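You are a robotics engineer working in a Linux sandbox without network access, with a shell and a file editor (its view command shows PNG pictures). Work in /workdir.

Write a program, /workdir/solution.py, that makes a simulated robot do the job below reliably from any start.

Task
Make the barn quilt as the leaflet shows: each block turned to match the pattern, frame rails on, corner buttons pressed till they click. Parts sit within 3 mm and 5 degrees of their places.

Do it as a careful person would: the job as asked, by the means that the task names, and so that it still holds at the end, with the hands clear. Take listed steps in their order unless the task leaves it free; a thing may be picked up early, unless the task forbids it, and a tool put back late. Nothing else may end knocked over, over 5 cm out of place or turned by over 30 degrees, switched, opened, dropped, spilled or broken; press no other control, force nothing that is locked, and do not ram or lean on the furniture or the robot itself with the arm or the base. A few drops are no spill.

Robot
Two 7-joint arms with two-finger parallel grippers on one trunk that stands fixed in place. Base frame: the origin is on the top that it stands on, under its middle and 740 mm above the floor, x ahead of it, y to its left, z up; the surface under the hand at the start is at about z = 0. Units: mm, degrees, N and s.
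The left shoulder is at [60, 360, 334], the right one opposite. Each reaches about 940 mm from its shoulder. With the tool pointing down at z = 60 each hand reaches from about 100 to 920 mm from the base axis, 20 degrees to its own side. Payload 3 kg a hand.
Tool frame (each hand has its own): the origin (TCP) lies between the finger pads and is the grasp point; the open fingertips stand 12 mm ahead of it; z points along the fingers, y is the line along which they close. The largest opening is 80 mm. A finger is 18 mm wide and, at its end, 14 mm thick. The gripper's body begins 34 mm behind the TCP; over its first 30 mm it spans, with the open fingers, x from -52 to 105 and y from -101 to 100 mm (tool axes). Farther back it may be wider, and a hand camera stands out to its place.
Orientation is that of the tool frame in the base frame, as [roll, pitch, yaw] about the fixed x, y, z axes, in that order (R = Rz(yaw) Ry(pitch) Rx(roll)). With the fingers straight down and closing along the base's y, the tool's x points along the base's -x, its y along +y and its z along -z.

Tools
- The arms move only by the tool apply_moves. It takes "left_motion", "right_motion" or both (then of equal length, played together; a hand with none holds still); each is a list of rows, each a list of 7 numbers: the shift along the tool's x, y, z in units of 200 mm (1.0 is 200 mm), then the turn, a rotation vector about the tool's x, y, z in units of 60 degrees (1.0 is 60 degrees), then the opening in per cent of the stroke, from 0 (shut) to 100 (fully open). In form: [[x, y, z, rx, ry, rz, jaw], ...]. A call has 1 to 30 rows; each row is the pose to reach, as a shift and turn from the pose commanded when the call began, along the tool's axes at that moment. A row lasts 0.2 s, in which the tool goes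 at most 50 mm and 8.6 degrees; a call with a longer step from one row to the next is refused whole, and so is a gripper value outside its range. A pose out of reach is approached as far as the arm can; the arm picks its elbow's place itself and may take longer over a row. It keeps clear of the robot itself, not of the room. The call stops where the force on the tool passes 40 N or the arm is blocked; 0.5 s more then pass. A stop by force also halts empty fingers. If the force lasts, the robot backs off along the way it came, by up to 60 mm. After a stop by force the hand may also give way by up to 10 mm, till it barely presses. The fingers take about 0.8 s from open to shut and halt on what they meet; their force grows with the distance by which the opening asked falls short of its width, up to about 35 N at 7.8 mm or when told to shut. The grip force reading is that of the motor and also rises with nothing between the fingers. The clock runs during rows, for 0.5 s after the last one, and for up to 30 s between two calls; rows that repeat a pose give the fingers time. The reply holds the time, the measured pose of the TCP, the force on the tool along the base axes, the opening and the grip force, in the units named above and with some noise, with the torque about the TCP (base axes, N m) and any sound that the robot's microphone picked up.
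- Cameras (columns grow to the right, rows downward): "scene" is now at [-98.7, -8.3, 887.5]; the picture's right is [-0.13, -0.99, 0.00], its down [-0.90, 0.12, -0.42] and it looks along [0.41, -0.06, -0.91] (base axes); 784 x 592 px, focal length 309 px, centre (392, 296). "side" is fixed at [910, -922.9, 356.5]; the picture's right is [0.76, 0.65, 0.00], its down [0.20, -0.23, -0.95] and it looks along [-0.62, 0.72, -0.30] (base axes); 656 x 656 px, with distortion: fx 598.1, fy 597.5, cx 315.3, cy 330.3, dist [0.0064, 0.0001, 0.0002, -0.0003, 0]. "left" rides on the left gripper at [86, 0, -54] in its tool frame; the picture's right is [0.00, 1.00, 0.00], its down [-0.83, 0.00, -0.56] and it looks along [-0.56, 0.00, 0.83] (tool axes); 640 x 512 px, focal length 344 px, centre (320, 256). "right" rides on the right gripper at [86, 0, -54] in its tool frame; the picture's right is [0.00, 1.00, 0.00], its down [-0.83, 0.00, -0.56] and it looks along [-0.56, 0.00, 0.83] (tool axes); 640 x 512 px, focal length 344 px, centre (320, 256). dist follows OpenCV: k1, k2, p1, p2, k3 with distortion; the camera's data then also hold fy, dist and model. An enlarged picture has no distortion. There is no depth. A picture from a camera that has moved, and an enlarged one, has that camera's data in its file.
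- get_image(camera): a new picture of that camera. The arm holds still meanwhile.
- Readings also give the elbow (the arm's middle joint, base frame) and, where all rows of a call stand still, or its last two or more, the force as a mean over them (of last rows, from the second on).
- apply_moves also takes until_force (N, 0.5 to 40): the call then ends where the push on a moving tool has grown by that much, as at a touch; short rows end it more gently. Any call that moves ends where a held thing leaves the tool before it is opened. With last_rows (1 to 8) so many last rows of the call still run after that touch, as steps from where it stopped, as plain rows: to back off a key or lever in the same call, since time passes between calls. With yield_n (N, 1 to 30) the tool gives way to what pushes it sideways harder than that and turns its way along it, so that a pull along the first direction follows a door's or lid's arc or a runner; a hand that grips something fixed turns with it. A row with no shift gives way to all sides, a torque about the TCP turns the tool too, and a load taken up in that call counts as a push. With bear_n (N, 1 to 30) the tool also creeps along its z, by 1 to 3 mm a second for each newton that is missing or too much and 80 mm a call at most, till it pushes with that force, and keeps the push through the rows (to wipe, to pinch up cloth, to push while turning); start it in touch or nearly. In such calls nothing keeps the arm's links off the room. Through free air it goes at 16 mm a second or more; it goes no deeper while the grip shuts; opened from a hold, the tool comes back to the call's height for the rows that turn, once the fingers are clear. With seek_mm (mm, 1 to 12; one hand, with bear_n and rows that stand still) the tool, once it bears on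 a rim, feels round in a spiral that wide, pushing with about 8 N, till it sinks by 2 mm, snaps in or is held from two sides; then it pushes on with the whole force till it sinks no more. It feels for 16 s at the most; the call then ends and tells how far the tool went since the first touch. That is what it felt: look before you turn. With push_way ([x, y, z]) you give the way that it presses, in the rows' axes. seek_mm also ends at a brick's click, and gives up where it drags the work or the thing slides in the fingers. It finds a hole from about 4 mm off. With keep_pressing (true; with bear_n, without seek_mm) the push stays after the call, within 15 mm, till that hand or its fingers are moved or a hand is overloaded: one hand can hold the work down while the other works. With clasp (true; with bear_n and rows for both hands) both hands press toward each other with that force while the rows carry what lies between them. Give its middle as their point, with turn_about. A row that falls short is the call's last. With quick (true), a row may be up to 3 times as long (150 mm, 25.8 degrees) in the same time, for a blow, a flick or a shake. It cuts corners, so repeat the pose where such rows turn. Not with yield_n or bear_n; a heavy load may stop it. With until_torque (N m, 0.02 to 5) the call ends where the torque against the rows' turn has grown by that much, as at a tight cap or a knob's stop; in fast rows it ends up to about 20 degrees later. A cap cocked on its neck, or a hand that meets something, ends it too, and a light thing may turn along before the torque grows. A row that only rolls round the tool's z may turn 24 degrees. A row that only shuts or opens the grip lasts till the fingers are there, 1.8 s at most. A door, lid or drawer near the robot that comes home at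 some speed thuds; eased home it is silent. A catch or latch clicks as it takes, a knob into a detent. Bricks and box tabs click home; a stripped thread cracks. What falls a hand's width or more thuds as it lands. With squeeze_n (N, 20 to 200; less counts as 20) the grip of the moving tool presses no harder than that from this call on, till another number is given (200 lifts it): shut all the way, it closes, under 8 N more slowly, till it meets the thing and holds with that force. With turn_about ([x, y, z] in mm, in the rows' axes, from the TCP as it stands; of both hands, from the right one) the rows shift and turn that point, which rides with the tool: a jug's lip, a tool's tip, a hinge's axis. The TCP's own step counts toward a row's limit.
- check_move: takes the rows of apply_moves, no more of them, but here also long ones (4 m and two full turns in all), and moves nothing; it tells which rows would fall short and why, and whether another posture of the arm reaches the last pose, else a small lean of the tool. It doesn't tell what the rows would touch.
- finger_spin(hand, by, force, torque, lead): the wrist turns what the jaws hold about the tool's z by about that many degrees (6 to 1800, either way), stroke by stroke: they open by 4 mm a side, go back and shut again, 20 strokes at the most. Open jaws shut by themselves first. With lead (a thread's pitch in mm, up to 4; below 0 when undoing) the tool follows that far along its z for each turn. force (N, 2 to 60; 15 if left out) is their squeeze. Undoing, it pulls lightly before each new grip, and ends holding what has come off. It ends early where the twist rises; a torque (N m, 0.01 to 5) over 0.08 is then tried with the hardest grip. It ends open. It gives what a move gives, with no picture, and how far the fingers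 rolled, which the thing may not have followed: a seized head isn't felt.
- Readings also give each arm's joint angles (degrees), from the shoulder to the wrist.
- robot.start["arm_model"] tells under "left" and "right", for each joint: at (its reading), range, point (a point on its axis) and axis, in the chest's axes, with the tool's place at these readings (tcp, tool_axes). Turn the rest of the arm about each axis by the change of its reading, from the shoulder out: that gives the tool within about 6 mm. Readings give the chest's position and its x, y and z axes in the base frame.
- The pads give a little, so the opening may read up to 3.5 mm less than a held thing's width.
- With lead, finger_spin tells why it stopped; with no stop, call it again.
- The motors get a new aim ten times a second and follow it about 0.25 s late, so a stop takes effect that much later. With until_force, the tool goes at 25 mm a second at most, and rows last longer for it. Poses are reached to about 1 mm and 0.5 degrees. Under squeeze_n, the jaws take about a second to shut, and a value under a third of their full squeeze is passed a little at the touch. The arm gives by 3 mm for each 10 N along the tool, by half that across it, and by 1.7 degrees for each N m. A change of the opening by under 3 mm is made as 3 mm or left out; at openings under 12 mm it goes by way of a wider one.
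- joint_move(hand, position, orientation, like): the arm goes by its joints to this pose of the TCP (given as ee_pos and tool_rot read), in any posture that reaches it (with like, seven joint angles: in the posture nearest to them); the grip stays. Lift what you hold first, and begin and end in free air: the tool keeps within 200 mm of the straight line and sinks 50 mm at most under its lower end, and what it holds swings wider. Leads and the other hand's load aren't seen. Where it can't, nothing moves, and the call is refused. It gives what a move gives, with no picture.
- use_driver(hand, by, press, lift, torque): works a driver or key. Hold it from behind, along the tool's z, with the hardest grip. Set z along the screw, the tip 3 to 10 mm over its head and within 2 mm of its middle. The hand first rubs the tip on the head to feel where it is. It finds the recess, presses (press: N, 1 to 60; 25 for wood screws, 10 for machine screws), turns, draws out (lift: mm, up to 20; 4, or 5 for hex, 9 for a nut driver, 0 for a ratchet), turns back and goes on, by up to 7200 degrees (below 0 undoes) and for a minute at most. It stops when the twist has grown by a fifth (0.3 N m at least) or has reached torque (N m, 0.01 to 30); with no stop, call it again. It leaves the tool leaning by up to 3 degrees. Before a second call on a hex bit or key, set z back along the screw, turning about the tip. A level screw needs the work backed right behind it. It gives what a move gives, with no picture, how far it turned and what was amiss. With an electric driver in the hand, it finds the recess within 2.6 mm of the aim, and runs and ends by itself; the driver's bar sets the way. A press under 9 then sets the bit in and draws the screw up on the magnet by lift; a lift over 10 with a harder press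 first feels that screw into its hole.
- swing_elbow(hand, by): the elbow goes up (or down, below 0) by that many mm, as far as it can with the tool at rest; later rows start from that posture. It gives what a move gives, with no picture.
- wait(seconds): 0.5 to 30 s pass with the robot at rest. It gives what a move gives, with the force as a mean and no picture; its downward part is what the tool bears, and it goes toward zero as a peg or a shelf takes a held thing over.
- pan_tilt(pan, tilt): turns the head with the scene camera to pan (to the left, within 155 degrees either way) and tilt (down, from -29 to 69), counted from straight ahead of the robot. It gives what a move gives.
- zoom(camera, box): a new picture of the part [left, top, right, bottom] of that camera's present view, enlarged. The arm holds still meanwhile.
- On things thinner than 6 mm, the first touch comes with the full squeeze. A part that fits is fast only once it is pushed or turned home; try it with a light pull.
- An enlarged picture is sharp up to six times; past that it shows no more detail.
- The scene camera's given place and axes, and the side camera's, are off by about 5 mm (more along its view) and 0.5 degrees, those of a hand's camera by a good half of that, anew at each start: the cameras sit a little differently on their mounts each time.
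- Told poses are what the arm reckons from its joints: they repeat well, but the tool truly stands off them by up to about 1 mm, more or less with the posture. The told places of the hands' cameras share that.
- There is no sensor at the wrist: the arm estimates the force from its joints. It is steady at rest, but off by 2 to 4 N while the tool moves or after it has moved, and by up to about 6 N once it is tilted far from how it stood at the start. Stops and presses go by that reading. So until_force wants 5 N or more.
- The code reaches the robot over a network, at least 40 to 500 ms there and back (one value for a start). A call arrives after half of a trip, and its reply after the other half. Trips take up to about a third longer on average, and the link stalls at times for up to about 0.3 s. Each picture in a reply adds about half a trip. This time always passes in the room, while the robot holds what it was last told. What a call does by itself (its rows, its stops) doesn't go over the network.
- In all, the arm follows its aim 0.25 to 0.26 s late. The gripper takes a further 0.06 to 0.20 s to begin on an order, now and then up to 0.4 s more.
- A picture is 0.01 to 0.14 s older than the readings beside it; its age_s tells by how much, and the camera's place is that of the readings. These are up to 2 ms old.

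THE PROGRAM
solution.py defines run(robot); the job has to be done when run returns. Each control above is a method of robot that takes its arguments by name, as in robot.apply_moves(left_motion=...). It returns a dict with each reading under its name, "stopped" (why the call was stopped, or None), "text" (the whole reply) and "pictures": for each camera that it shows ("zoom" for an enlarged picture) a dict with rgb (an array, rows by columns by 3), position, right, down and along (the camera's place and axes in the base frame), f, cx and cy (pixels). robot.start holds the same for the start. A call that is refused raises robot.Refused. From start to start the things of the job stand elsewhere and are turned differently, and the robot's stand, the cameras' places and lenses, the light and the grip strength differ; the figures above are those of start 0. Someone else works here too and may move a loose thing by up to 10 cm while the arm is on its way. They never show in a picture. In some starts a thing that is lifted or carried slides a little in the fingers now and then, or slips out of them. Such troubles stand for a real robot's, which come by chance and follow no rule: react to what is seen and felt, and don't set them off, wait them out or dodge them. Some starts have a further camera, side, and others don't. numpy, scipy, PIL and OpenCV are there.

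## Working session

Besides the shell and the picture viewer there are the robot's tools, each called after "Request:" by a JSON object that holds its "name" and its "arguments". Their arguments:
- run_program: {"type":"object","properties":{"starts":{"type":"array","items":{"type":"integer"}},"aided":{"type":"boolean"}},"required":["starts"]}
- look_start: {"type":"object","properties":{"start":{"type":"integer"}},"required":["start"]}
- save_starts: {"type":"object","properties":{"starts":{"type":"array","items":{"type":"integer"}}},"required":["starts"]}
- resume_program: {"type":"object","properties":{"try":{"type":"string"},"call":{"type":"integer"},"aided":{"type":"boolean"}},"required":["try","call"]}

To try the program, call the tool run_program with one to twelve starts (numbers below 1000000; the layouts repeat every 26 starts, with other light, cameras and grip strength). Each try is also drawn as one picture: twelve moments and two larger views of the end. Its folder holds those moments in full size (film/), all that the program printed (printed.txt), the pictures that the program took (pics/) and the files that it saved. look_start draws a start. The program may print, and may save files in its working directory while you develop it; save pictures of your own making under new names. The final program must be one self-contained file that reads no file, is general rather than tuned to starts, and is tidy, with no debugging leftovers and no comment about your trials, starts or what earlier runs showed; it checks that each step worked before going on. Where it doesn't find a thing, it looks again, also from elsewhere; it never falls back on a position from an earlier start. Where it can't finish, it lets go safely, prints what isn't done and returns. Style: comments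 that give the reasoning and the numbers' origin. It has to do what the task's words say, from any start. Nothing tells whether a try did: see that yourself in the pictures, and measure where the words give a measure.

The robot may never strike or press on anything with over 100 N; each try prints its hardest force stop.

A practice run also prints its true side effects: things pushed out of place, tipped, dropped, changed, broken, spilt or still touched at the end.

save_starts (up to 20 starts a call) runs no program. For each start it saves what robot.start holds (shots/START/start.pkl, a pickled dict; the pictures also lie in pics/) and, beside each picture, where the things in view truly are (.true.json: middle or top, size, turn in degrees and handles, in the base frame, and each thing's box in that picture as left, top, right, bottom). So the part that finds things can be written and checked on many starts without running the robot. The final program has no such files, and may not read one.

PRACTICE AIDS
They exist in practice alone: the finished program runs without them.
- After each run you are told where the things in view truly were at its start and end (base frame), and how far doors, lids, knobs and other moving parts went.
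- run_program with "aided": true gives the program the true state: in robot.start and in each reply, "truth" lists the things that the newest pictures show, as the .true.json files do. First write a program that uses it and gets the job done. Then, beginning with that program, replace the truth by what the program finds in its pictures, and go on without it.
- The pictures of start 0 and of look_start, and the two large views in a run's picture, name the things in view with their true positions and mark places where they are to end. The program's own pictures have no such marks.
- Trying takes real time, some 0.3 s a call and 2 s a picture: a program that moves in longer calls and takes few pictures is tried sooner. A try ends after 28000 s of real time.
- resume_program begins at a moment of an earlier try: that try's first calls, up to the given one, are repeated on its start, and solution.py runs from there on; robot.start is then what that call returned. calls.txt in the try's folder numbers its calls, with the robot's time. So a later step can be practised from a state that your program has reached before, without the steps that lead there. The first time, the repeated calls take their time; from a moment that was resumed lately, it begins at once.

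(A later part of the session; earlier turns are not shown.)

```bash
cd /workdir; cat src/i_job.py
```

```text
# ------------------------------------------------------------------- getting about and looking

# Postures to wait in, a raised and a low one; the first joint is chosen for the table at hand.
FOLDS = np.array([(0, -18, 0, -75, 0, 57, 0), (0, -10, 0, -125, 0, 115, 0)], float)


class Scout:
    """Moves the empty hands and keeps the map.  One arm works at a time; the other is parked."""

    def __init__(self, robot):
        self.rig, self.map = Rig(robot), None
        self.parking = {}
        self.main = None      # the hand that builds

    def say(self, text):
        print(f"{self.rig.reading['time_s']:.0f} s: {text}")

    def motion(self, hand, under_way=False):
        """The arm's freedom with the other one parked, or as it stands if it has no parking yet."""
        other = self.parking.get(OTHER[hand], self.rig.posture(OTHER[hand]))
        return Motion(hand, self.map.room, other, self.rig.refused[hand] + self.rig.struck, under_way)

    def rise(self, hand):
        """Bring a hand that is near the table up into free air."""
        rig = self.rig
        tool = rig.tool(hand)
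        lowest = apply(tool, EMPTY_HAND)[:, 2].min()
        if lowest < FREE_AIR + 10:
            ground = self.map.ground()
            lift = max(ground.top + 5 - lowest, 0)
            way = self.motion(hand, True).way_out(rig.posture(hand), tool, finger_points(rig.width(hand))[::2], ground, lift)
            rig.move(hand, way[0] if way else [shift(z=lift) @ tool])
        if rig.openings[hand] > AJAR:
            rig.jaws(hand, AJAR)

    def travel(self, hand, q):
        rig = self.rig
        if apart(hand, rig.posture(hand), q) > 8:
            self.park(OTHER[hand])
            self.rise(hand)
            route = self.motion(hand).route(rig.posture(hand), q)
            if route is None:
                rig.refused[hand].append(tool_at(hand, q))
                raise Setback(f"there is no way for the {hand} arm")
            rig.swing(hand, route)

    def park(self, hand):
        if apart(hand, self.rig.posture(hand), self.parking[hand]) > 80:
            self.rise(hand)
            route = self.motion(hand).route(self.rig.posture(hand), self.parking[hand])
            if route is None:
                raise Setback(f"there is no way for the {hand} arm")
            self.rig.swing(hand, route)

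    def choose_parking(self, hand):
        """Park where the arm neither hides the table from the head camera nor stands over it."""
        rig, room = self.rig, self.map.room
        spots = apply(room.table, lattice(np.linspace(-0.7, 0.6, 12), np.linspace(-0.8, 0.8, 20), [0]) * [*room.half, 0])
        rays = room.eye + np.linspace(0.1, 1, 20)[:, None] * (spots - room.eye)[:, None]
        columns = spots[:, None] + lattice([0], [0], (300, 400, 500, 600))

        def cost(q):
            balls = ball_centres(hand, link_frames(hand, q))
            return ((ball_gaps(rays, balls, BALL_RADIUS).min(1) < 0).mean() + abs(q[0] - rig.posture(hand)[0]) / 3000
                    + (ball_gaps(columns, balls, BALL_RADIUS).min(1) < 100).mean())

        options = np.array([fold + [azimuth, *[0] * 6] for fold in FOLDS for azimuth in range(-150, 151, 25)])
        options = options[self.motion(hand).in_free_air(options).min(1) > 25]
        for q in sorted(options, key=cost):
            route = self.motion(hand).route(rig.posture(hand), q)
            if route:
                rig.swing(hand, route)
                self.parking[hand] = q
                return
        self.parking[hand] = rig.posture(hand)

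    def hand_view(self, hand):
        view = self.rig.look(hand)
        self.map.hide_fixtures(view)
        return view

    def look(self, hand):
        """Update the map from a hand camera; gives the things that it showed."""
        view = self.hand_view(hand)
        fit = self.map.track_board(view)
        return self.map.observe(view, SIGHT) + [self.map.board] * bool(fit)

    def views_round(self, hand, point, distance, tilts):
        """Views of a point from three sides, as far apart as is easy; none if it is out of reach."""
        stands = self.motion(hand).viewpoints(point, distance, tilts)[:16]
        trio = max(itertools.combinations(stands, 3), default=(), key=lambda trio: sum(
            min(abs(wrap(a[1] - b[1])), 100) ** 0.5 - (a[2] + b[2]) / 2 for a, b in itertools.combinations(trio, 2)))
        views = []
        for q, _, _ in sorted(trio, key=lambda stand: stand[0][6]):
            self.travel(hand, q)
            views.append(self.hand_view(hand))
        return views

    def calibrate(self, hand):
        """Find a hand camera's true mount from views of the board, if the hand gets there."""
        camera, board = self.rig.cameras[hand], self.map.board
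        views = [] if camera.calibrated else self.views_round(hand, board.T[:3, 3] + [0, 0, STUD_TOP], 215, (10, 30))
        if views and not calibrate(camera, views, board, self.map.area_near(board.T[:3, 3], 130)):
            self.map.stale = True
            raise Setback(f"the {hand} camera did not find the board")

    def head_views(self):
        """The whole table from the head, then six enlarged pieces of it, with the arms parked."""
        room = self.map.room
        for hand in SHOULDERS:
            self.park(hand)
        whole = self.rig.look("scene")
        middles = apply(room.table, lattice((-0.4, 0.35), (-0.57, 0, 0.57), [0]) * [*room.half, 0])
        views = [whole] + [self.rig.zoom(whole, middle, 290) for middle in middles]
        for view in views:
            self.map.hide_fixtures(view)
        return views

    def prepare(self):
        """Clear the view, map the table and calibrate the cameras against the board."""
        rig = self.rig
        if self.map is None:
            self.map = Map(Room(rig.look("scene")))
        for hand in SHOULDERS:
            if hand not in self.parking:      # the hands may start beside the top of the leaflet
                rig.move(hand, [shift(z=max(LEAFLET_TOP + 110 - rig.tool(hand)[2, 3], 1)) @ rig.tool(hand)], opening=AJAR)
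                self.choose_parking(hand)
        room, board = self.map.room, self.map.board
        x, y = room.table[:2, 3]
        rig.call(rig.robot.pan_tilt, pan=float(np.degrees(np.arctan2(y, x + 100))), tilt=66)
        views = self.head_views()
        self.map.survey(views)
        from_head = board.T
        main = min(SHOULDERS, key=lambda hand: gap(shift(*SHOULDERS[hand]), from_head))
        self.calibrate(main)
        # The head camera's error, mostly under 15 mm, is much the same all over the table.
        from_hand = board.T
        if gap(from_hand, from_head) > 15:      # or else the board was moved meanwhile
            views = self.head_views()
            self.map.survey(views)
            from_head, board.T = board.T, from_hand
        if gap(from_hand, from_head) < 45:
            error = from_hand[:3, 3] - from_head[:3, 3]
            rig.cameras["scene"].mount[:3, 3] += error @ views[0].told[:3, :3]
            room.table, room.leaflet = shift(*error) @ room.table, shift(*error) @ room.leaflet
        self.map.survey(views)
        self.main = main

    def hands_for(self, point):
        """The hands in the order in which to send them to a point; the builder has a head start."""
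        return sorted(SHOULDERS, key=lambda hand: np.linalg.norm(point[:2] - SHOULDERS[hand]) - 200 * (hand == self.main))

    def find_near(self, kind, point):
        """Look closely for a part that is not on the map, however it lies; tells whether one is there."""
        point = np.r_[point[:2], 15]
        for hand in self.hands_for(point):
            self.calibrate(hand)
            views = self.views_round(hand, point, STRAY_SIGHT, (-8, 10, 30))      # slanting views tell heights best
            if views:
                for view in views:
                    self.map.track_board(view)
                T = self.map.seat_taken(views, kind)
                if T is None:
                    T = find_stray([self.map.news(view, kind) for view in views], kind, self.map.area_near(point, 150), self.map.ground())
                print("stray", kind.name, T is not None and (T[:3, 3], lean_of(T), yaw_of(T)))
                if T is not None:
                    self.map.add_found(Part(kind, T, STRAY_SIGHT / views[0].focal))
                for view in views:
                    self.map.observe(view, SIGHT)
                return T is not None
        return False

    def search(self, kind):
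        """Look until every part of a kind is accounted for: from the head, then with a hand at
        whatever has its colours and wherever the head can't see."""
        views = self.head_views()
        self.map.survey(views)
        for spot in self.map.odd_spots(views[1:], kind)[:4]:
            if self.map.lacks(kind):
                self.find_near(kind, spot)
        for _ in range(12):
            spot = self.map.blind_spot(self.map.board.T[:3, 3])
            if spot is None or not self.map.lacks(kind):
                break
            self.map.give_up_on(spot)
            for hand in self.hands_for(spot):
                stands = [q for q, _, _ in self.motion(hand).viewpoints(spot, 260)[:8]]
                if stands:
                    self.travel(hand, min(stands, key=lambda q: effort(q, self.rig.posture(hand))))
                    self.look(hand)
                    break


# --------------------------------------------------------------------- taking and setting down

OVER_QUILT = QUILT_TOP + 3      # the last look at a held part has its underside this high


class Handler(Scout):
    """Takes things and sets them down, and checks each stage of that."""

    def __init__(self, robot):
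        super().__init__(robot)
        self.holding = None      # the plan whose thing the fingers have closed on
        self.in_doubt = None     # the part that has left the map and is not yet known to be down
        self.blocked = None      # a place that would not take its part

    def take(self, make_plan):
        """Go to the thing of a plan, measure it from near by and grip it.  make_plan gives the
        best plan for what is known at the time.  Gives the plan that was followed, or None."""
        rig, plan = self.rig, make_plan()
        if plan is None:
            return None
        hand = plan.hand
        self.calibrate(hand)
        for _ in range(3):
            self.travel(hand, plan.entry)
            self.look(hand)
            plan = make_plan()
            if plan is None:
                return None
            if apart(hand, plan.entry, rig.posture(hand)) < 25:
                break
        else:
            self.travel(hand, plan.entry)
        thing, before = plan.thing, plan.thing.T
        rig.jaws(hand, plan.opening)
        rig.move(hand, plan.approach, stride=20)
        # Someone may have moved it meanwhile, so it is measured once more just before the grip.
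        there = thing in self.look(hand) or thing in self.map.parts and thing.blur < CLOSE_UP
        if not there and thing in self.map.parts:      # something is there, but it doesn't lie flat
            self.map.parts.remove(thing)
            self.in_doubt = thing
        if not there or gap(thing.T, before) > 10 or angle_between(thing.T, before) > 8:
            raise Setback("the thing is not where it was")
        grip = thing.T @ plan.grasp
        if finger_room(self.motion(hand), self.map.ground([thing]), grip, plan.opening - 3) < -1.5:
            raise Setback("there is no room for the fingers")
        way = along(rig.tool(hand), [grip] + plan.way, 20)
        if not self.motion(hand, True).follow(rig.posture(hand), [way], finger_points(plan.width)[::2]):
            rig.refused[hand].append(grip)
            raise Setback(f"the {hand} arm does not stand as planned")
        rig.confirm(hand, [grip] + plan.way)
        if gap(rig.tool(hand), grip) > 1.5:
            rig.move(hand, [shift(z=HOVER) @ grip])
        if thing in self.map.parts:
            self.map.parts.remove(thing)
            self.in_doubt = thing
        if rig.feel(hand, grip, 8, 4.0):
            rig.refused[hand].append(grip)
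            raise Setback("the fingers met something on the way down")
        self.holding = plan
        rig.jaws(hand, 0)
        self.check_grip()
        return plan

    def gripping(self):
        """The pads give, so the opening may read up to 3.5 mm under the width of what is held."""
        return -4 < self.rig.width(self.holding.hand) - self.holding.width < 2

    def check_grip(self):
        if not self.gripping():
            raise Setback("the fingers don't hold what they should")

    def held_pose(self):
        return self.rig.tool(self.holding.hand) @ inverse(self.holding.grasp)

    def measure_held(self):
        """Correct the grasp to what the hand camera shows; gives the rest of that view.  The pads
        fix a part across them; between them it can slide and pitch."""
        plan = self.holding
        kind, view, guess = plan.thing.kind, self.rig.look(plan.hand), self.held_pose()
        self.check_grip()
        at_pads = np.eye(6)      # takes a step of the part to the step that the pads feel
        at_pads[:3, 3:] = np.cross(np.eye(3), plan.grasp[:3, 3]).T
        at_pads = np.kron(np.eye(2), turn(2, -heading(plan.grasp))[:3, :3]) @ at_pads
        fit, slid = (Fit([view], guess, kind.pieces, at_pads.T @ prior @ at_pads, spans) for prior, spans in (
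            (doubt([1, 1, 0.7], [0.5, 0.3, 0.5]), (2.5, 1.5)), (doubt([4, 1, 4], [0.7, 4, 0.7]), (9, 4, 1.5))))
        print("held counts", fit.count, slid.count, fit.visible, step_of(inverse(fit.T) @ slid.T) * [1, 1, 1, 57, 57, 57])
        if slid.count > 1.15 * fit.count + 2:      # stray edges must not pass for a slide
            fit = slid
        if fit.share > 0.3:      # else it has no outline against its background, and touch must tell
            plan.grasp = inverse(fit.T) @ self.rig.tool(plan.hand)
        view.hide(apply(self.held_pose(), kind.corners * [1.06, 1.06, 1]))
        self.map.hide_fixtures(view)
        return view

    def let_go(self, height):
        """Open by 5 mm a side, which the neighbours leave room for, and go up by so much."""
        plan = self.holding
        if self.in_doubt:
            self.in_doubt.T = self.held_pose()
        self.rig.jaws(plan.hand, min(max(self.rig.width(plan.hand), plan.width - 1) + 11, STROKE))
        self.holding = None
        self.rig.move(plan.hand, [shift(z=height) @ self.rig.tool(plan.hand)])

    def way_to(self, goal):
        """A new way for the held part from where it is, or None."""
        plan, hand = self.holding, self.holding.hand
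        found = carry_way(self.motion(hand, True), self.map.ground(), self.rig.posture(hand),
                          Part(plan.thing.kind, self.held_pose()), plan.width, plan.grasp, goal)
        return found and found[0]

    def carry(self, way):
        """Follow a way up to where it goes straight down."""
< truncated lines 308-352 >
...k_board(self.measure_held())
            before, goal, height = goal, board.T @ on_board, fit.T[2, 3] if fit else height
            if gap(goal, before) > 12 or angle_between(goal, before) > 6:      # the board was moved
                way = self.way_to(goal)
                if way is None:
                    raise Setback("the place has gone out of reach")
                self.carry(way)
                continue
            above = shift(z=height + OVER_QUILT - BOARD_TOP) @ goal
            miss = np.abs(apply(self.held_pose(), kind.corners) - apply(above, kind.corners)).max(0)
            print("miss", miss, "grasp", plan.grasp[:3, 3], fit and (fit.share, fit.T[:3, 3], yaw_of(fit.T)))
            touched = miss.max() > 0.5 and rig.feel(hand, above @ plan.grasp, 8, 4.0)
            if touched:      # the part hangs lower than it seemed to
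                plan.grasp = shift(z=np.clip(self.held_pose()[2, 3] - QUILT_TOP, 0, 8)) @ plan.grasp
                rig.move(hand, [shift(z=6) @ rig.tool(hand)])
            elif miss[2] < 4 and miss[:2].max() < 1.5:
                return shift(z=height + release_lift(self.map.ground(), goal @ plan.grasp, plan.width)) @ goal @ plan.grasp
        raise Setback(f"the {kind.name} does not line up with its place")

    def entered(self, end):
        """Friction may stop a part on the chamfer of its stud or pin; let go, it slides on."""
        self.check_grip()
        below = QUILT_TOP - 3.5 if self.holding.thing.kind.round else STUD_TOP
        return self.held_pose()[2, 3] < below or self.rig.tool(self.holding.hand)[2, 3] < end[2, 3] + 2

    def lower_in(self):
        """Lower the held part into its place; where it catches on a rim, look again, then feel for it."""
        rig, hand = self.rig, self.holding.hand
        for by_feel in (False, True, True):
            end = self.line_up()
            above = rig.tool(hand)
            rig.feel(hand, end, 7, 1.5)
            print("down", self.held_pose()[2, 3], (end @ inverse(self.holding.grasp))[2, 3], rig.reading[hand + "_contact_force"])
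            if by_feel and not self.entered(end):
                rig.seek(hand)
                print("seek", rig.reading["text"][-300:])
                rig.move(hand, [shift(z=release_lift(self.map.ground(), rig.tool(hand), self.holding.width)) @ rig.tool(hand)])
            if self.entered(end):
                return
            rig.move(hand, [above])
        self.blocked = self.holding.place
        raise Setback(f"the {self.holding.thing.kind.name} does not go into its place")

    def press_home(self, hand, place):
        """Press with shut fingers on the part below them, ever harder until it is down or, if it
        is a button, clicks.  Their height tells whether it sits, and a picture which way round."""
        rig, kind, tips, opening = self.rig, place.kind, finger_points(0), self.rig.openings[hand]
        if rig.jaws(hand, 0) > 4:
            rig.jaws(hand, opening)
            raise Setback(f"the {kind.name} stands higher than it seemed to")
        start, seated = rig.tool(hand), BOARD_TOP + kind.height
        for force in (15, 25, 36) if kind.round else (9, 20, 20, 20):      # a cocked part goes down in jerks
            rig.feel(hand, shift(z=seated - 3 - 0.4 * force - apply(start, tips)[:, 2].min()) @ start, force, 1.2)
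            height, clicked = apply(rig.tool(hand), tips)[:, 2].min() - seated, rig.heard_click()
            print("press", force, height, rig.reading[hand + "_contact_force"], clicked)
            down = abs(height) < (3 if clicked else 1.5)
            if down and (clicked or not kind.round):
                break
        rig.move(hand, [start])
        self.rise(hand)
        view, place.filled = self.hand_view(hand), down
        self.map.track_board(view)
        share = colour_share(view, kind, self.map.board.T @ place.on_board, kind.top_colours)
        print("share", share)
        if not down or share < 0.75:
            place.filled = False
            raise Setback(f"the {kind.name} does not sit in its place")
        self.in_doubt = None
        self.say(f"a {kind.name} is in place")

    def fill(self):
        """Put the held part into its place."""
        plan = self.holding
        plan.place.pressed_again = False
        self.carry(plan.way)
        self.lower_in()
        top = self.held_pose()[2, 3] + plan.thing.kind.height
        self.let_go(top + 6 - apply(self.rig.tool(plan.hand), finger_points(0))[:, 2].min())
        self.press_home(plan.hand, plan.place)

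    def press_in(self, hand, part):
        """A part that has dropped into a place only needs pressing; tells whether that was tried."""
        place = self.map.board.place_under(part)
        if place is None or place.pressed_again:
            return False
        motion, fingers, top = self.motion(hand), finger_points(AJAR)[::2], part.corners()[:, 2].max()
        starts = np.array([grasp_pose(*part.T[:2, 3], top + 8, yaw, tilt) for tilt in (0, 15, 30) for yaw in range(0, 360, 20)])
        postures, costs = motion.solve(shift(z=BOARD_TOP + part.kind.height - top - 8) @ starts, fingers)
        for k in np.argsort(costs, kind="stable")[:min(8, np.isfinite(costs).sum())]:
            way_out = motion.way_out(postures[k], starts[k], fingers, self.map.ground())
            if way_out:
                self.travel(hand, way_out[1])
                self.map.parts.remove(part)
                self.in_doubt, place.pressed_again = part, True
                self.rig.jaws(hand, 0)
                self.rig.move(hand, way_out[0][-2::-1], stride=20)
                if self.rig.feel(hand, starts[k], 8, 4.0):
                    raise Setback("the fingers met something on the way down")
                self.press_home(hand, place)
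                return True
        return False

    def free_hands(self):
        if self.holding and self.in_doubt and self.gripping():
            self.put_down()
        if self.holding:
            self.let_go(HOVER)
        for hand in SHOULDERS:
            self.rise(hand)

    def recover(self):
        """After a setback: free the hands, and bring the map up to date before anything else moves."""
        self.free_hands()
        if self.map.stale:
            self.map.survey(self.head_views())
        if self.in_doubt:
            part = self.in_doubt
            found = self.find_near(part.kind, part.T[:3, 3])
            self.in_doubt = None
            if not found:
                self.search(part.kind)
        if self.blocked:      # a part that was lost may lie in it
            point, self.blocked = (self.map.board.T @ self.blocked.on_board)[:3, 3], None
            for kind in filter(self.map.lacks, STEPS):
                self.find_near(kind, point)


# ----------------------------------------------------------------------------------- the job

PATIENCE = 20      # steps in a row without a part placed; clearing the board's way takes up to 8


class Job(Handler):
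    """Decides what to do next."""

    def __init__(self, robot):
        super().__init__(robot)
        self.board_goal = []      # where the board is to be slid, once that has been chosen
        self.idle = 0             # the steps since a part was last placed

    def plan(self, hand, parts, goals, aside):
        parts = [part for part in parts if part in self.map.parts]
        if not parts or not goals:
            return None
        ground = self.map.ground(parts if aside else ())
        # Setting a part aside to grip it anew is better than straining; if that didn't help, anything goes.
        worst = 2.5 if self.idle < 2 else np.inf
        plans = (plan_transfer(self.motion(hand), ground, parts, grip, goals, aside, self.rig.posture(hand), worst)
                 for grip in grips(parts[0], aside))
        return next(filter(None, plans), None)

    def place_one(self, hand, kind):
        board = self.map.board
        plan = self.take(lambda: self.plan(hand, self.map.loose(kind), [
            (board.T @ place.on_board @ T, 0, place) for place in board.open_places(kind) for T in kind.turns], False))
        if plan:
            self.fill()
        return bool(plan)

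    def move_aside(self, hand, part, shunned=()):
        plan = self.take(lambda: self.plan(hand, [part], self.map.free_spots(part, self.main, shunned), True))
        if plan:
            self.set_aside(plan.goal, plan.way)
        return bool(plan)

    def sweep(self, goal):
        """What the board covers on its way to a goal, with 8 mm to spare, and the parts in it."""
        swept = apply(np.array([self.map.board.T, goal]), SLAB * 1.08).reshape(-1, 3)
        return swept, [part for part in self.map.parts if overlap(part.corners(), swept) > 0]

    def board_goals(self):
        """Poses of the board with every place in reach, those that mean the least work first."""
        board, motion, options = self.map.board, self.motion(self.main), []
        for x, y, spin in lattice(*[np.arange(-180, 181, 15)] * 2, (0, 12, -12, 24, -24, 40, -40)):
            goal = shift(x, y) @ board.T @ turn(2, spin)
            if 300 < motion.polar(goal)[0] < 500:
                swept, in_way = self.sweep(goal)
                if self.map.room.clearance(swept).min() > 0:
                    options.append((np.hypot(x, y) + abs(spin) + 150 * len(in_way), len(options), goal))
        for _, _, goal in sorted(options):
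            # The places have to stay in reach if the slide ends a few mm off its goal.
            if all(serves(motion, shift(*off) @ goal, board.places) for off in lattice((-3, 3), (-3, 3))):
                yield goal

    def make_room(self):
        """If some places are out of the arm's reach, take a step toward sliding the bare board
        to where none is: set aside a part in its way, or slide it.  Tells whether it did."""
        board = self.map.board
        if board.seated() or serves(self.motion(self.main), board.T, board.places):
            return False
        stuck = []
        for goal in itertools.islice(itertools.chain(self.board_goal, self.board_goals()), 25):
            self.board_goal = [goal]
            swept, in_way = self.sweep(goal)
            if not in_way:
                if self.slide_board(goal):
                    return True
            elif not any(part in stuck for part in in_way):
                if any(self.move_aside(self.main, part, [swept]) for part in in_way):
                    return True
                stuck += in_way
        return False

    def slide_board(self, goal):
        hand, board = self.main, self.map.board
        plan = self.take(lambda: plan_slide(self.motion(hand), self.map.ground(), board, goal))
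        if plan:
            self.map.stale = True
            self.rig.move(hand, plan.way, stride=15)
            board.T = levelled(self.held_pose())
            self.let_go(HOVER)
            self.rise(hand)
            self.map.stale, self.board_goal = board not in self.look(hand), []
            self.say("the board is slid into easy reach")
        return bool(plan)

    def clear_beside(self, part):
        """Set aside the nearest neighbour of a part that can be moved; tells whether one could."""
        others = [other for kind in STEPS for other in self.map.loose(kind) if other is not part and gap(other.T, part.T) < 130]
        return any(self.move_aside(hand, other) for other in sorted(others, key=lambda other: gap(other.T, part.T))
                   for hand in self.hands_for(other.T[:3, 3]))

    def step(self, kind):
        """One step toward the next place of a kind, by the simplest means that has a plan."""
        for stray in self.map.strays():
            hands = self.hands_for(stray.T[:3, 3])
            if any(means(hand, stray) for means in (self.press_in, self.move_aside) for hand in hands) or self.clear_beside(stray):
                return
        if self.make_room():
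            return
        if not self.map.loose(kind):
            self.search(kind)
            if not self.map.loose(kind):
                raise Setback(f"no {kind.name} is to be seen that lies free")
        for hand in (self.main, OTHER[self.main]):
            if self.place_one(hand, kind) or any(self.move_aside(hand, part) for part in self.map.loose(kind)):
                return
        if not any(self.clear_beside(part) for part in self.map.loose(kind)):
            self.map.stale = True
            for refused in self.rig.refused.values():      # what was in the way may be gone by now
                refused.clear()
            raise Setback(f"no {kind.name} can be reached")

    def inspect(self):
        """With the arms parked, see from the head that every place shows its colours.  A part
        that doesn't is looked at from near by, like one that fell."""
        for hand in SHOULDERS:
            self.park(hand)
        board = self.map.board
        view = self.rig.zoom(self.rig.look("scene"), board.T[:3, 3], 170)
        T = Fit([view], board.T, board.pieces(view), doubt([4, 4, 1], [0.2, 0.2, 1])).T
        shares = [colour_share(view, place.kind, T @ place.on_board, place.kind.top_colours) for place in board.places]
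        print("inspect", np.round(shares, 2).tolist())
        for place, share in zip(board.places, shares):
            if share < 0.6:
                place.filled, self.in_doubt = False, Part(place.kind, board.T @ place.on_board)
                raise Setback(f"a {place.kind.name} does not look right")

    def to_do(self):
        """The kinds of the parts that are not in place, in the leaflet's order."""
        return [place.kind for place in (self.map.board if self.map else Board(np.eye(4))).open_places()]

    def build(self):
        """Tells whether the quilt was finished."""
        fewest = len(self.to_do())
        while self.idle < PATIENCE:
            try:
                if self.main is None:
                    self.prepare()
                self.recover()
                if not self.to_do():
                    self.inspect()
                    return True
                self.step(self.to_do()[0])
            except Setback as setback:
                self.say(setback)
            self.idle = 0 if len(self.to_do()) < fewest else self.idle + 1
            fewest = min(fewest, len(self.to_do()))
        return False

    def withdraw(self):
        """Put down what is held and park the arms."""
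        for _ in range(4 * bool(self.parking)):
            try:
                self.free_hands()
                for hand in self.parking:
                    self.park(hand)
                return
            except Setback as setback:
                self.say(setback)


def run(robot):
    job = Job(robot)
    if job.build():
        job.say("the quilt is finished")
    else:
        job.withdraw()
        to_do = job.to_do()
        job.say("not done: " + (", ".join(f"{to_do.count(kind)} x {kind.name}" for kind in STEPS if kind in to_do) or "the last check"))
```

```bash
cd /workdir; sed -n 305,355p src/i_job.py; cat dev/calls.py; python dev/calls.py 016_start43 432-464 | cut -c1-260
```

```text
    def carry(self, way):
        """Follow a way up to where it goes straight down."""
        last = min(k for k, T in enumerate(way) if gap(T, way[-1]) < 0.5 and angle_between(T, way[-1]) < 0.5)
        self.rig.move(self.holding.hand, way[:last + 1], stride=20)
        self.check_grip()

    def set_aside(self, goal, way):
        rig, plan = self.rig, self.holding
        part = plan.thing
        self.carry(way)
        if not part.toppled():
            self.map.observe(self.measure_held(), SIGHT)
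            if any(Part(part.kind, goal).meets(other) for other in self.map.parts):
                raise Setback("something has come to lie in the chosen spot")
        end = goal @ plan.grasp
        end = shift(z=release_lift(self.map.ground(), end, plan.width)) @ end
        rig.move(plan.hand, [shift(z=OVER_QUILT) @ end])
        rig.feel(plan.hand, end, 8, 2.5)
        self.check_grip()
        self.let_go(HOVER)
        if not part.astray():      # else it has yet to fall onto its face, and is looked for
            self.map.add_found(Part(part.kind, part.T, np.inf))
            self.in_doubt = None
        self.say(f"the {plan.hand} hand has set a {part.kind.name} aside")

    def put_down(self):
        """Bring a part that can't go where it was meant to onto the bare table, or else lower it
        where it is."""
        rig, plan = self.rig, self.holding
        part = Part(plan.thing.kind, self.held_pose())
        goals = [(plan.thing.T, 3, None)] + self.map.free_spots(part, self.main, ())
        for goal, _, _ in sorted(goals, key=lambda goal: goal[1])[:30] * (not plan.abandoned):
            way = self.way_to(goal)
            if way:
                plan.abandoned = True
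                return self.set_aside(goal, way)
        rig.feel(plan.hand, shift(z=-part.corners()[:, 2].min()) @ rig.tool(plan.hand), 7, 2.5)
        self.let_go(HOVER)

    def line_up(self):
        """Bring the held part over its place, seen in the same picture as the part itself, so
        that the errors of arm and camera cancel.  Gives the tool's pose for letting go."""
        rig, plan, board = self.rig, self.holding, self.map.board
        hand, kind, goal, height = plan.hand, plan.thing.kind, plan.goal, 0.0
        on_board = inverse(board.T) @ kind.nearest_turn(board.T @ plan.place.on_board, goal)
        for _ in range(7):
            fit = self.map.track_board(self.measure_held())
            before, goal, height = goal, board.T @ on_board, fit.T[2, 3] if fit else height
            if gap(goal, before) > 12 or angle_between(goal, before) > 6:      # the board was moved
                way = self.way_to(goal)
import pickle,sys,numpy as np
np.set_printoptions(suppress=True,precision=1,linewidth=200,legacy='1.25')
L=pickle.load(open(f'/workdir/runs/{sys.argv[1]}/calls.pkl','rb'))
for rng in sys.argv[2:]:
  a,b=(rng.split('-')*2)[:2]
  for k in range(int(a),min(int(b)+1,len(L))):
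    n,kw,r=L[k]
    if isinstance(r,str): print(k,n,'REFUSED',r[:200]);continue
    h=kw.get('hand') or ('left' if 'left_motion' in kw else 'right')
    if n=='wait': continue
    if n in('get_image','zoom'):
        print(k,n,kw.get('camera'));continue
    if n=='check_move': print(k,n,r['text'][:300].replace('\n',' '));continue
    q=np.array(r[h+'_joint angles'])*([1,1,1,-1,1,-1,1] if h=='right' else [-1,1,-1,-1,-1,-1,-1])+[0,0,0,0,0,180,45 if h=='right' else -45]
    ex=[l for l in r['text'].split('\n') if not l.startswith(('left','right','chest','head','time_s'))]
    like=np.int32(np.array(kw['like'])*([1,1,1,-1,1,-1,1] if h=='right' else [-1,1,-1,-1,-1,-1,-1])+[0,0,0,0,0,180,45 if h=='right' else -45]) if 'like' in kw else len(kw.get(h+'_motion',[]))
    print(k,n[:5],h[0],like,r['time_s'],r[h+'_ee_pos'],np.int32(r[h+'_tool_rot']),np.int32(q),'w',r[h+'_width'],'F',r[h+'_contact_force'],' | '.join(ex)[:170])
432 get_image right
433 joint r [   2  -11    4 -169    5  115   46] 598.7 [224.8, -328.2, 123.8] [ 179  -41 -179] [   1  -11    5 -169    6  115   46] w 0.0 F [0.4, -1.1, -2.0] stops so far: 1, the hardest at 40 N
435 get_image right
436 apply r 1 601.7 [225.0, -328.2, 123.4] [ 179  -41 -179] [   1  -11    5 -169    5  115   46] w 43.9 F [0.3, -0.8, -1.8] stops so far: 1, the hardest at 40 N
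437 apply r 4 603.0 [224.9, -328.1, 53.1] [-179  -42 -179] [   1    6    5 -167    4  131   47] w 43.9 F [0.3, 0.7, -0.6] stops so far: 1, the hardest at 40 N
439 get_image right
440 check_move every row is in reach
441 apply r 8 606.8 [225.0, -328.4, 23.0] [ 179  -42 -179] [   1   14    5 -165    5  138   46] w 43.9 F [-0.1, 0.3, 1.0] stops so far: 1, the hardest at 40 N
442 apply r 1 608.6 [225.0, -328.4, 23.0] [ 179  -42 -179] [   1   14    5 -165    5  138   46] w 23.4 F [0.1, 0.3, 1.0] stops so far: 1, the hardest at 40 N
443 apply r 22 613.6 [275.6, -89.0, 81.5] [ 179  -42 -153] [  21   19   23 -137    6  115   60] w 23.4 F [-0.1, -3.4, 2.0] stops so far: 1, the hardest at 40 N
444 apply r 19 618.0 [326.4, 147.9, 82.1] [-179  -42 -179] [  32   42   23 -100   17  112   87] w 23.4 F [-2.4, -4.7, 2.4] stops so far: 1, the hardest at 40 N
446 get_image right
447 apply r 2 620.4 [330.9, 149.0, 72.0] [ 179  -56 -179] [ 28  52  25 -90  21 100  85] w 23.4 F [-0.1, 1.5, -0.1] stops so far: 1, the hardest at 40 N
448 apply r 14 622.5 [330.7, 148.7, 58.5] [-179  -56  179] [ 29  54  25 -89  21 100  85] w 23.2 F [-0.5, 1.7, -2.3] stops so far: 1, the hardest at 40 N | stopped in row 8 (right hand): the force on the tool changed by as much as was asked; the commanded pose 
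449 apply r 1 623.5 [330.8, 148.7, 58.6] [-179  -56  179] [ 29  54  25 -89  21 100  85] w 34.4 F [-0.7, 1.4, -2.0] stops so far: 1, the hardest at 40 N
450 apply r 1 624.3 [331.4, 148.6, 88.5] [-179  -56  179] [ 28  50  25 -90  22  98  86] w 34.4 F [-0.8, 0.6, -1.1] stops so far: 1, the hardest at 40 N
451 apply r 1 625.2 [330.5, 149.0, 88.5] [-179  -56  179] [ 28  50  25 -90  22  98  86] w 30.3 F [-0.3, 0.4, -1.1] stops so far: 1, the hardest at 40 N
452 joint r [ 21  12  12 -77   0  90  52] 630.1 [583.6, -28.5, 501.9] [ 178    0 -154] [ 20  12  13 -77   0  89  52] w 30.3 F [1.8, -0.2, 0.3] stops so far: 1, the hardest at 40 N
453 joint r [  0 -18   0 -75   0  57   0] 632.1 [405.4, -359.5, 730.5] [-179    0 -134] [  0 -18   0 -75   0  57   0] w 30.3 F [3.7, 0.3, -1.0] stops so far: 1, the hardest at 40 N
454 joint l [ -40  -17   -3 -118   -6   96  -36] 634.3 [366.4, 34.4, 455.2] [-174   -3  129] [ -39  -17   -4 -118   -6   96  -36] w 30.1 F [-0.5, -0.8, 0.8] stops so far: 1, the hardest at 40 N
455 joint l [ -32  -18   -6 -162  -11  136  -74] 636.4 [308.7, 148.1, 175.0] [-180  -10 -179] [ -30  -18   -8 -163  -13  136  -73] w 30.1 F [-0.5, -0.8, -1.1] stops so far: 1, the hardest at 40 N
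457 get_image left
458 joint l [ -22  -16   -8 -164  -16  143   78] 642.0 [349.3, 180.6, 167.5] [179   8  40] [ -24  -16   -6 -164  -16  144   78] w 30.1 F [-1.0, 0.3, 0.9] stops so far: 1, the hardest at 40 N
460 get_image left
461 joint l [ -45   -8    2 -154    3  138  148] 645.7 [336.0, 103.6, 167.4] [180   7 -60] [ -43   -8    0 -154    3  138  148] w 30.1 F [-0.8, 0.0, 0.0] stops so far: 1, the hardest at 40 N
463 get_image left
464 joint l [ -46  -13    0 -114    1   97   74] 649.6 [389.3, 17.8, 450.8] [-176    0   13] [ -45  -13   -1 -115    1   98   74] w 30.1 F [-0.1, 0.3, -0.5] stops so far: 1, the hardest at 40 N
```

```bash
cd /workdir; python dev/show.py 016_start43 0.9 432 439 446 457; ls runs/016_start43/film; python - <<'E'
import pickle
L=pickle.load(open('/workdir/runs/016_start43/calls.pkl','rb'))
for k in (432,435,439,442,443,444,446,457):
    r=L[k][2]
    t=r.get('truth')
    if t: print(k,[(x['name'][:11],x.get('middle'),x.get('turn') or x.get('turned')) for x in t if 'rail' in x['name'] or 'board' in x['name']])
E
```

```text
00_0s.png
01_35s.png
02_102s.png
03_164s.png
04_266s.png
05_410s.png
06_630s.png
07_764s.png
08_959s.png
09_1185s.png
10_1563s.png
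11_1916s.png
432 [('quilt backi', None, None), ('green frame', None, None), ('green frame', None, None), ('green frame', None, None), ('green frame', None, None)]
435 [('quilt backi', None, None), ('green frame', None, None), ('green frame', None, None), ('green frame', None, None), ('green frame', None, None)]
439 [('quilt backi', None, None), ('green frame', None, None), ('green frame', None, None), ('green frame', None, None), ('green frame', None, None)]
442 [('quilt backi', None, None), ('green frame', None, None), ('green frame', None, None), ('green frame', None, None), ('green frame', None, None)]
443 [('quilt backi', None, None), ('green frame', None, None), ('green frame', None, None), ('green frame', None, None), ('green frame', None, None)]
444 [('quilt backi', None, None), ('green frame', None, None), ('green frame', None, None), ('green frame', None, None), ('green frame', None, None)]
446 [('quilt backi', None, None), ('green frame', None, None), ('green frame', None, None), ('green frame', None, None), ('green frame', None, None)]
457 [('quilt backi', None, None), ('green frame', None, None), ('green frame', None, None), ('green frame', None, None), ('green frame', None, None)]
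```

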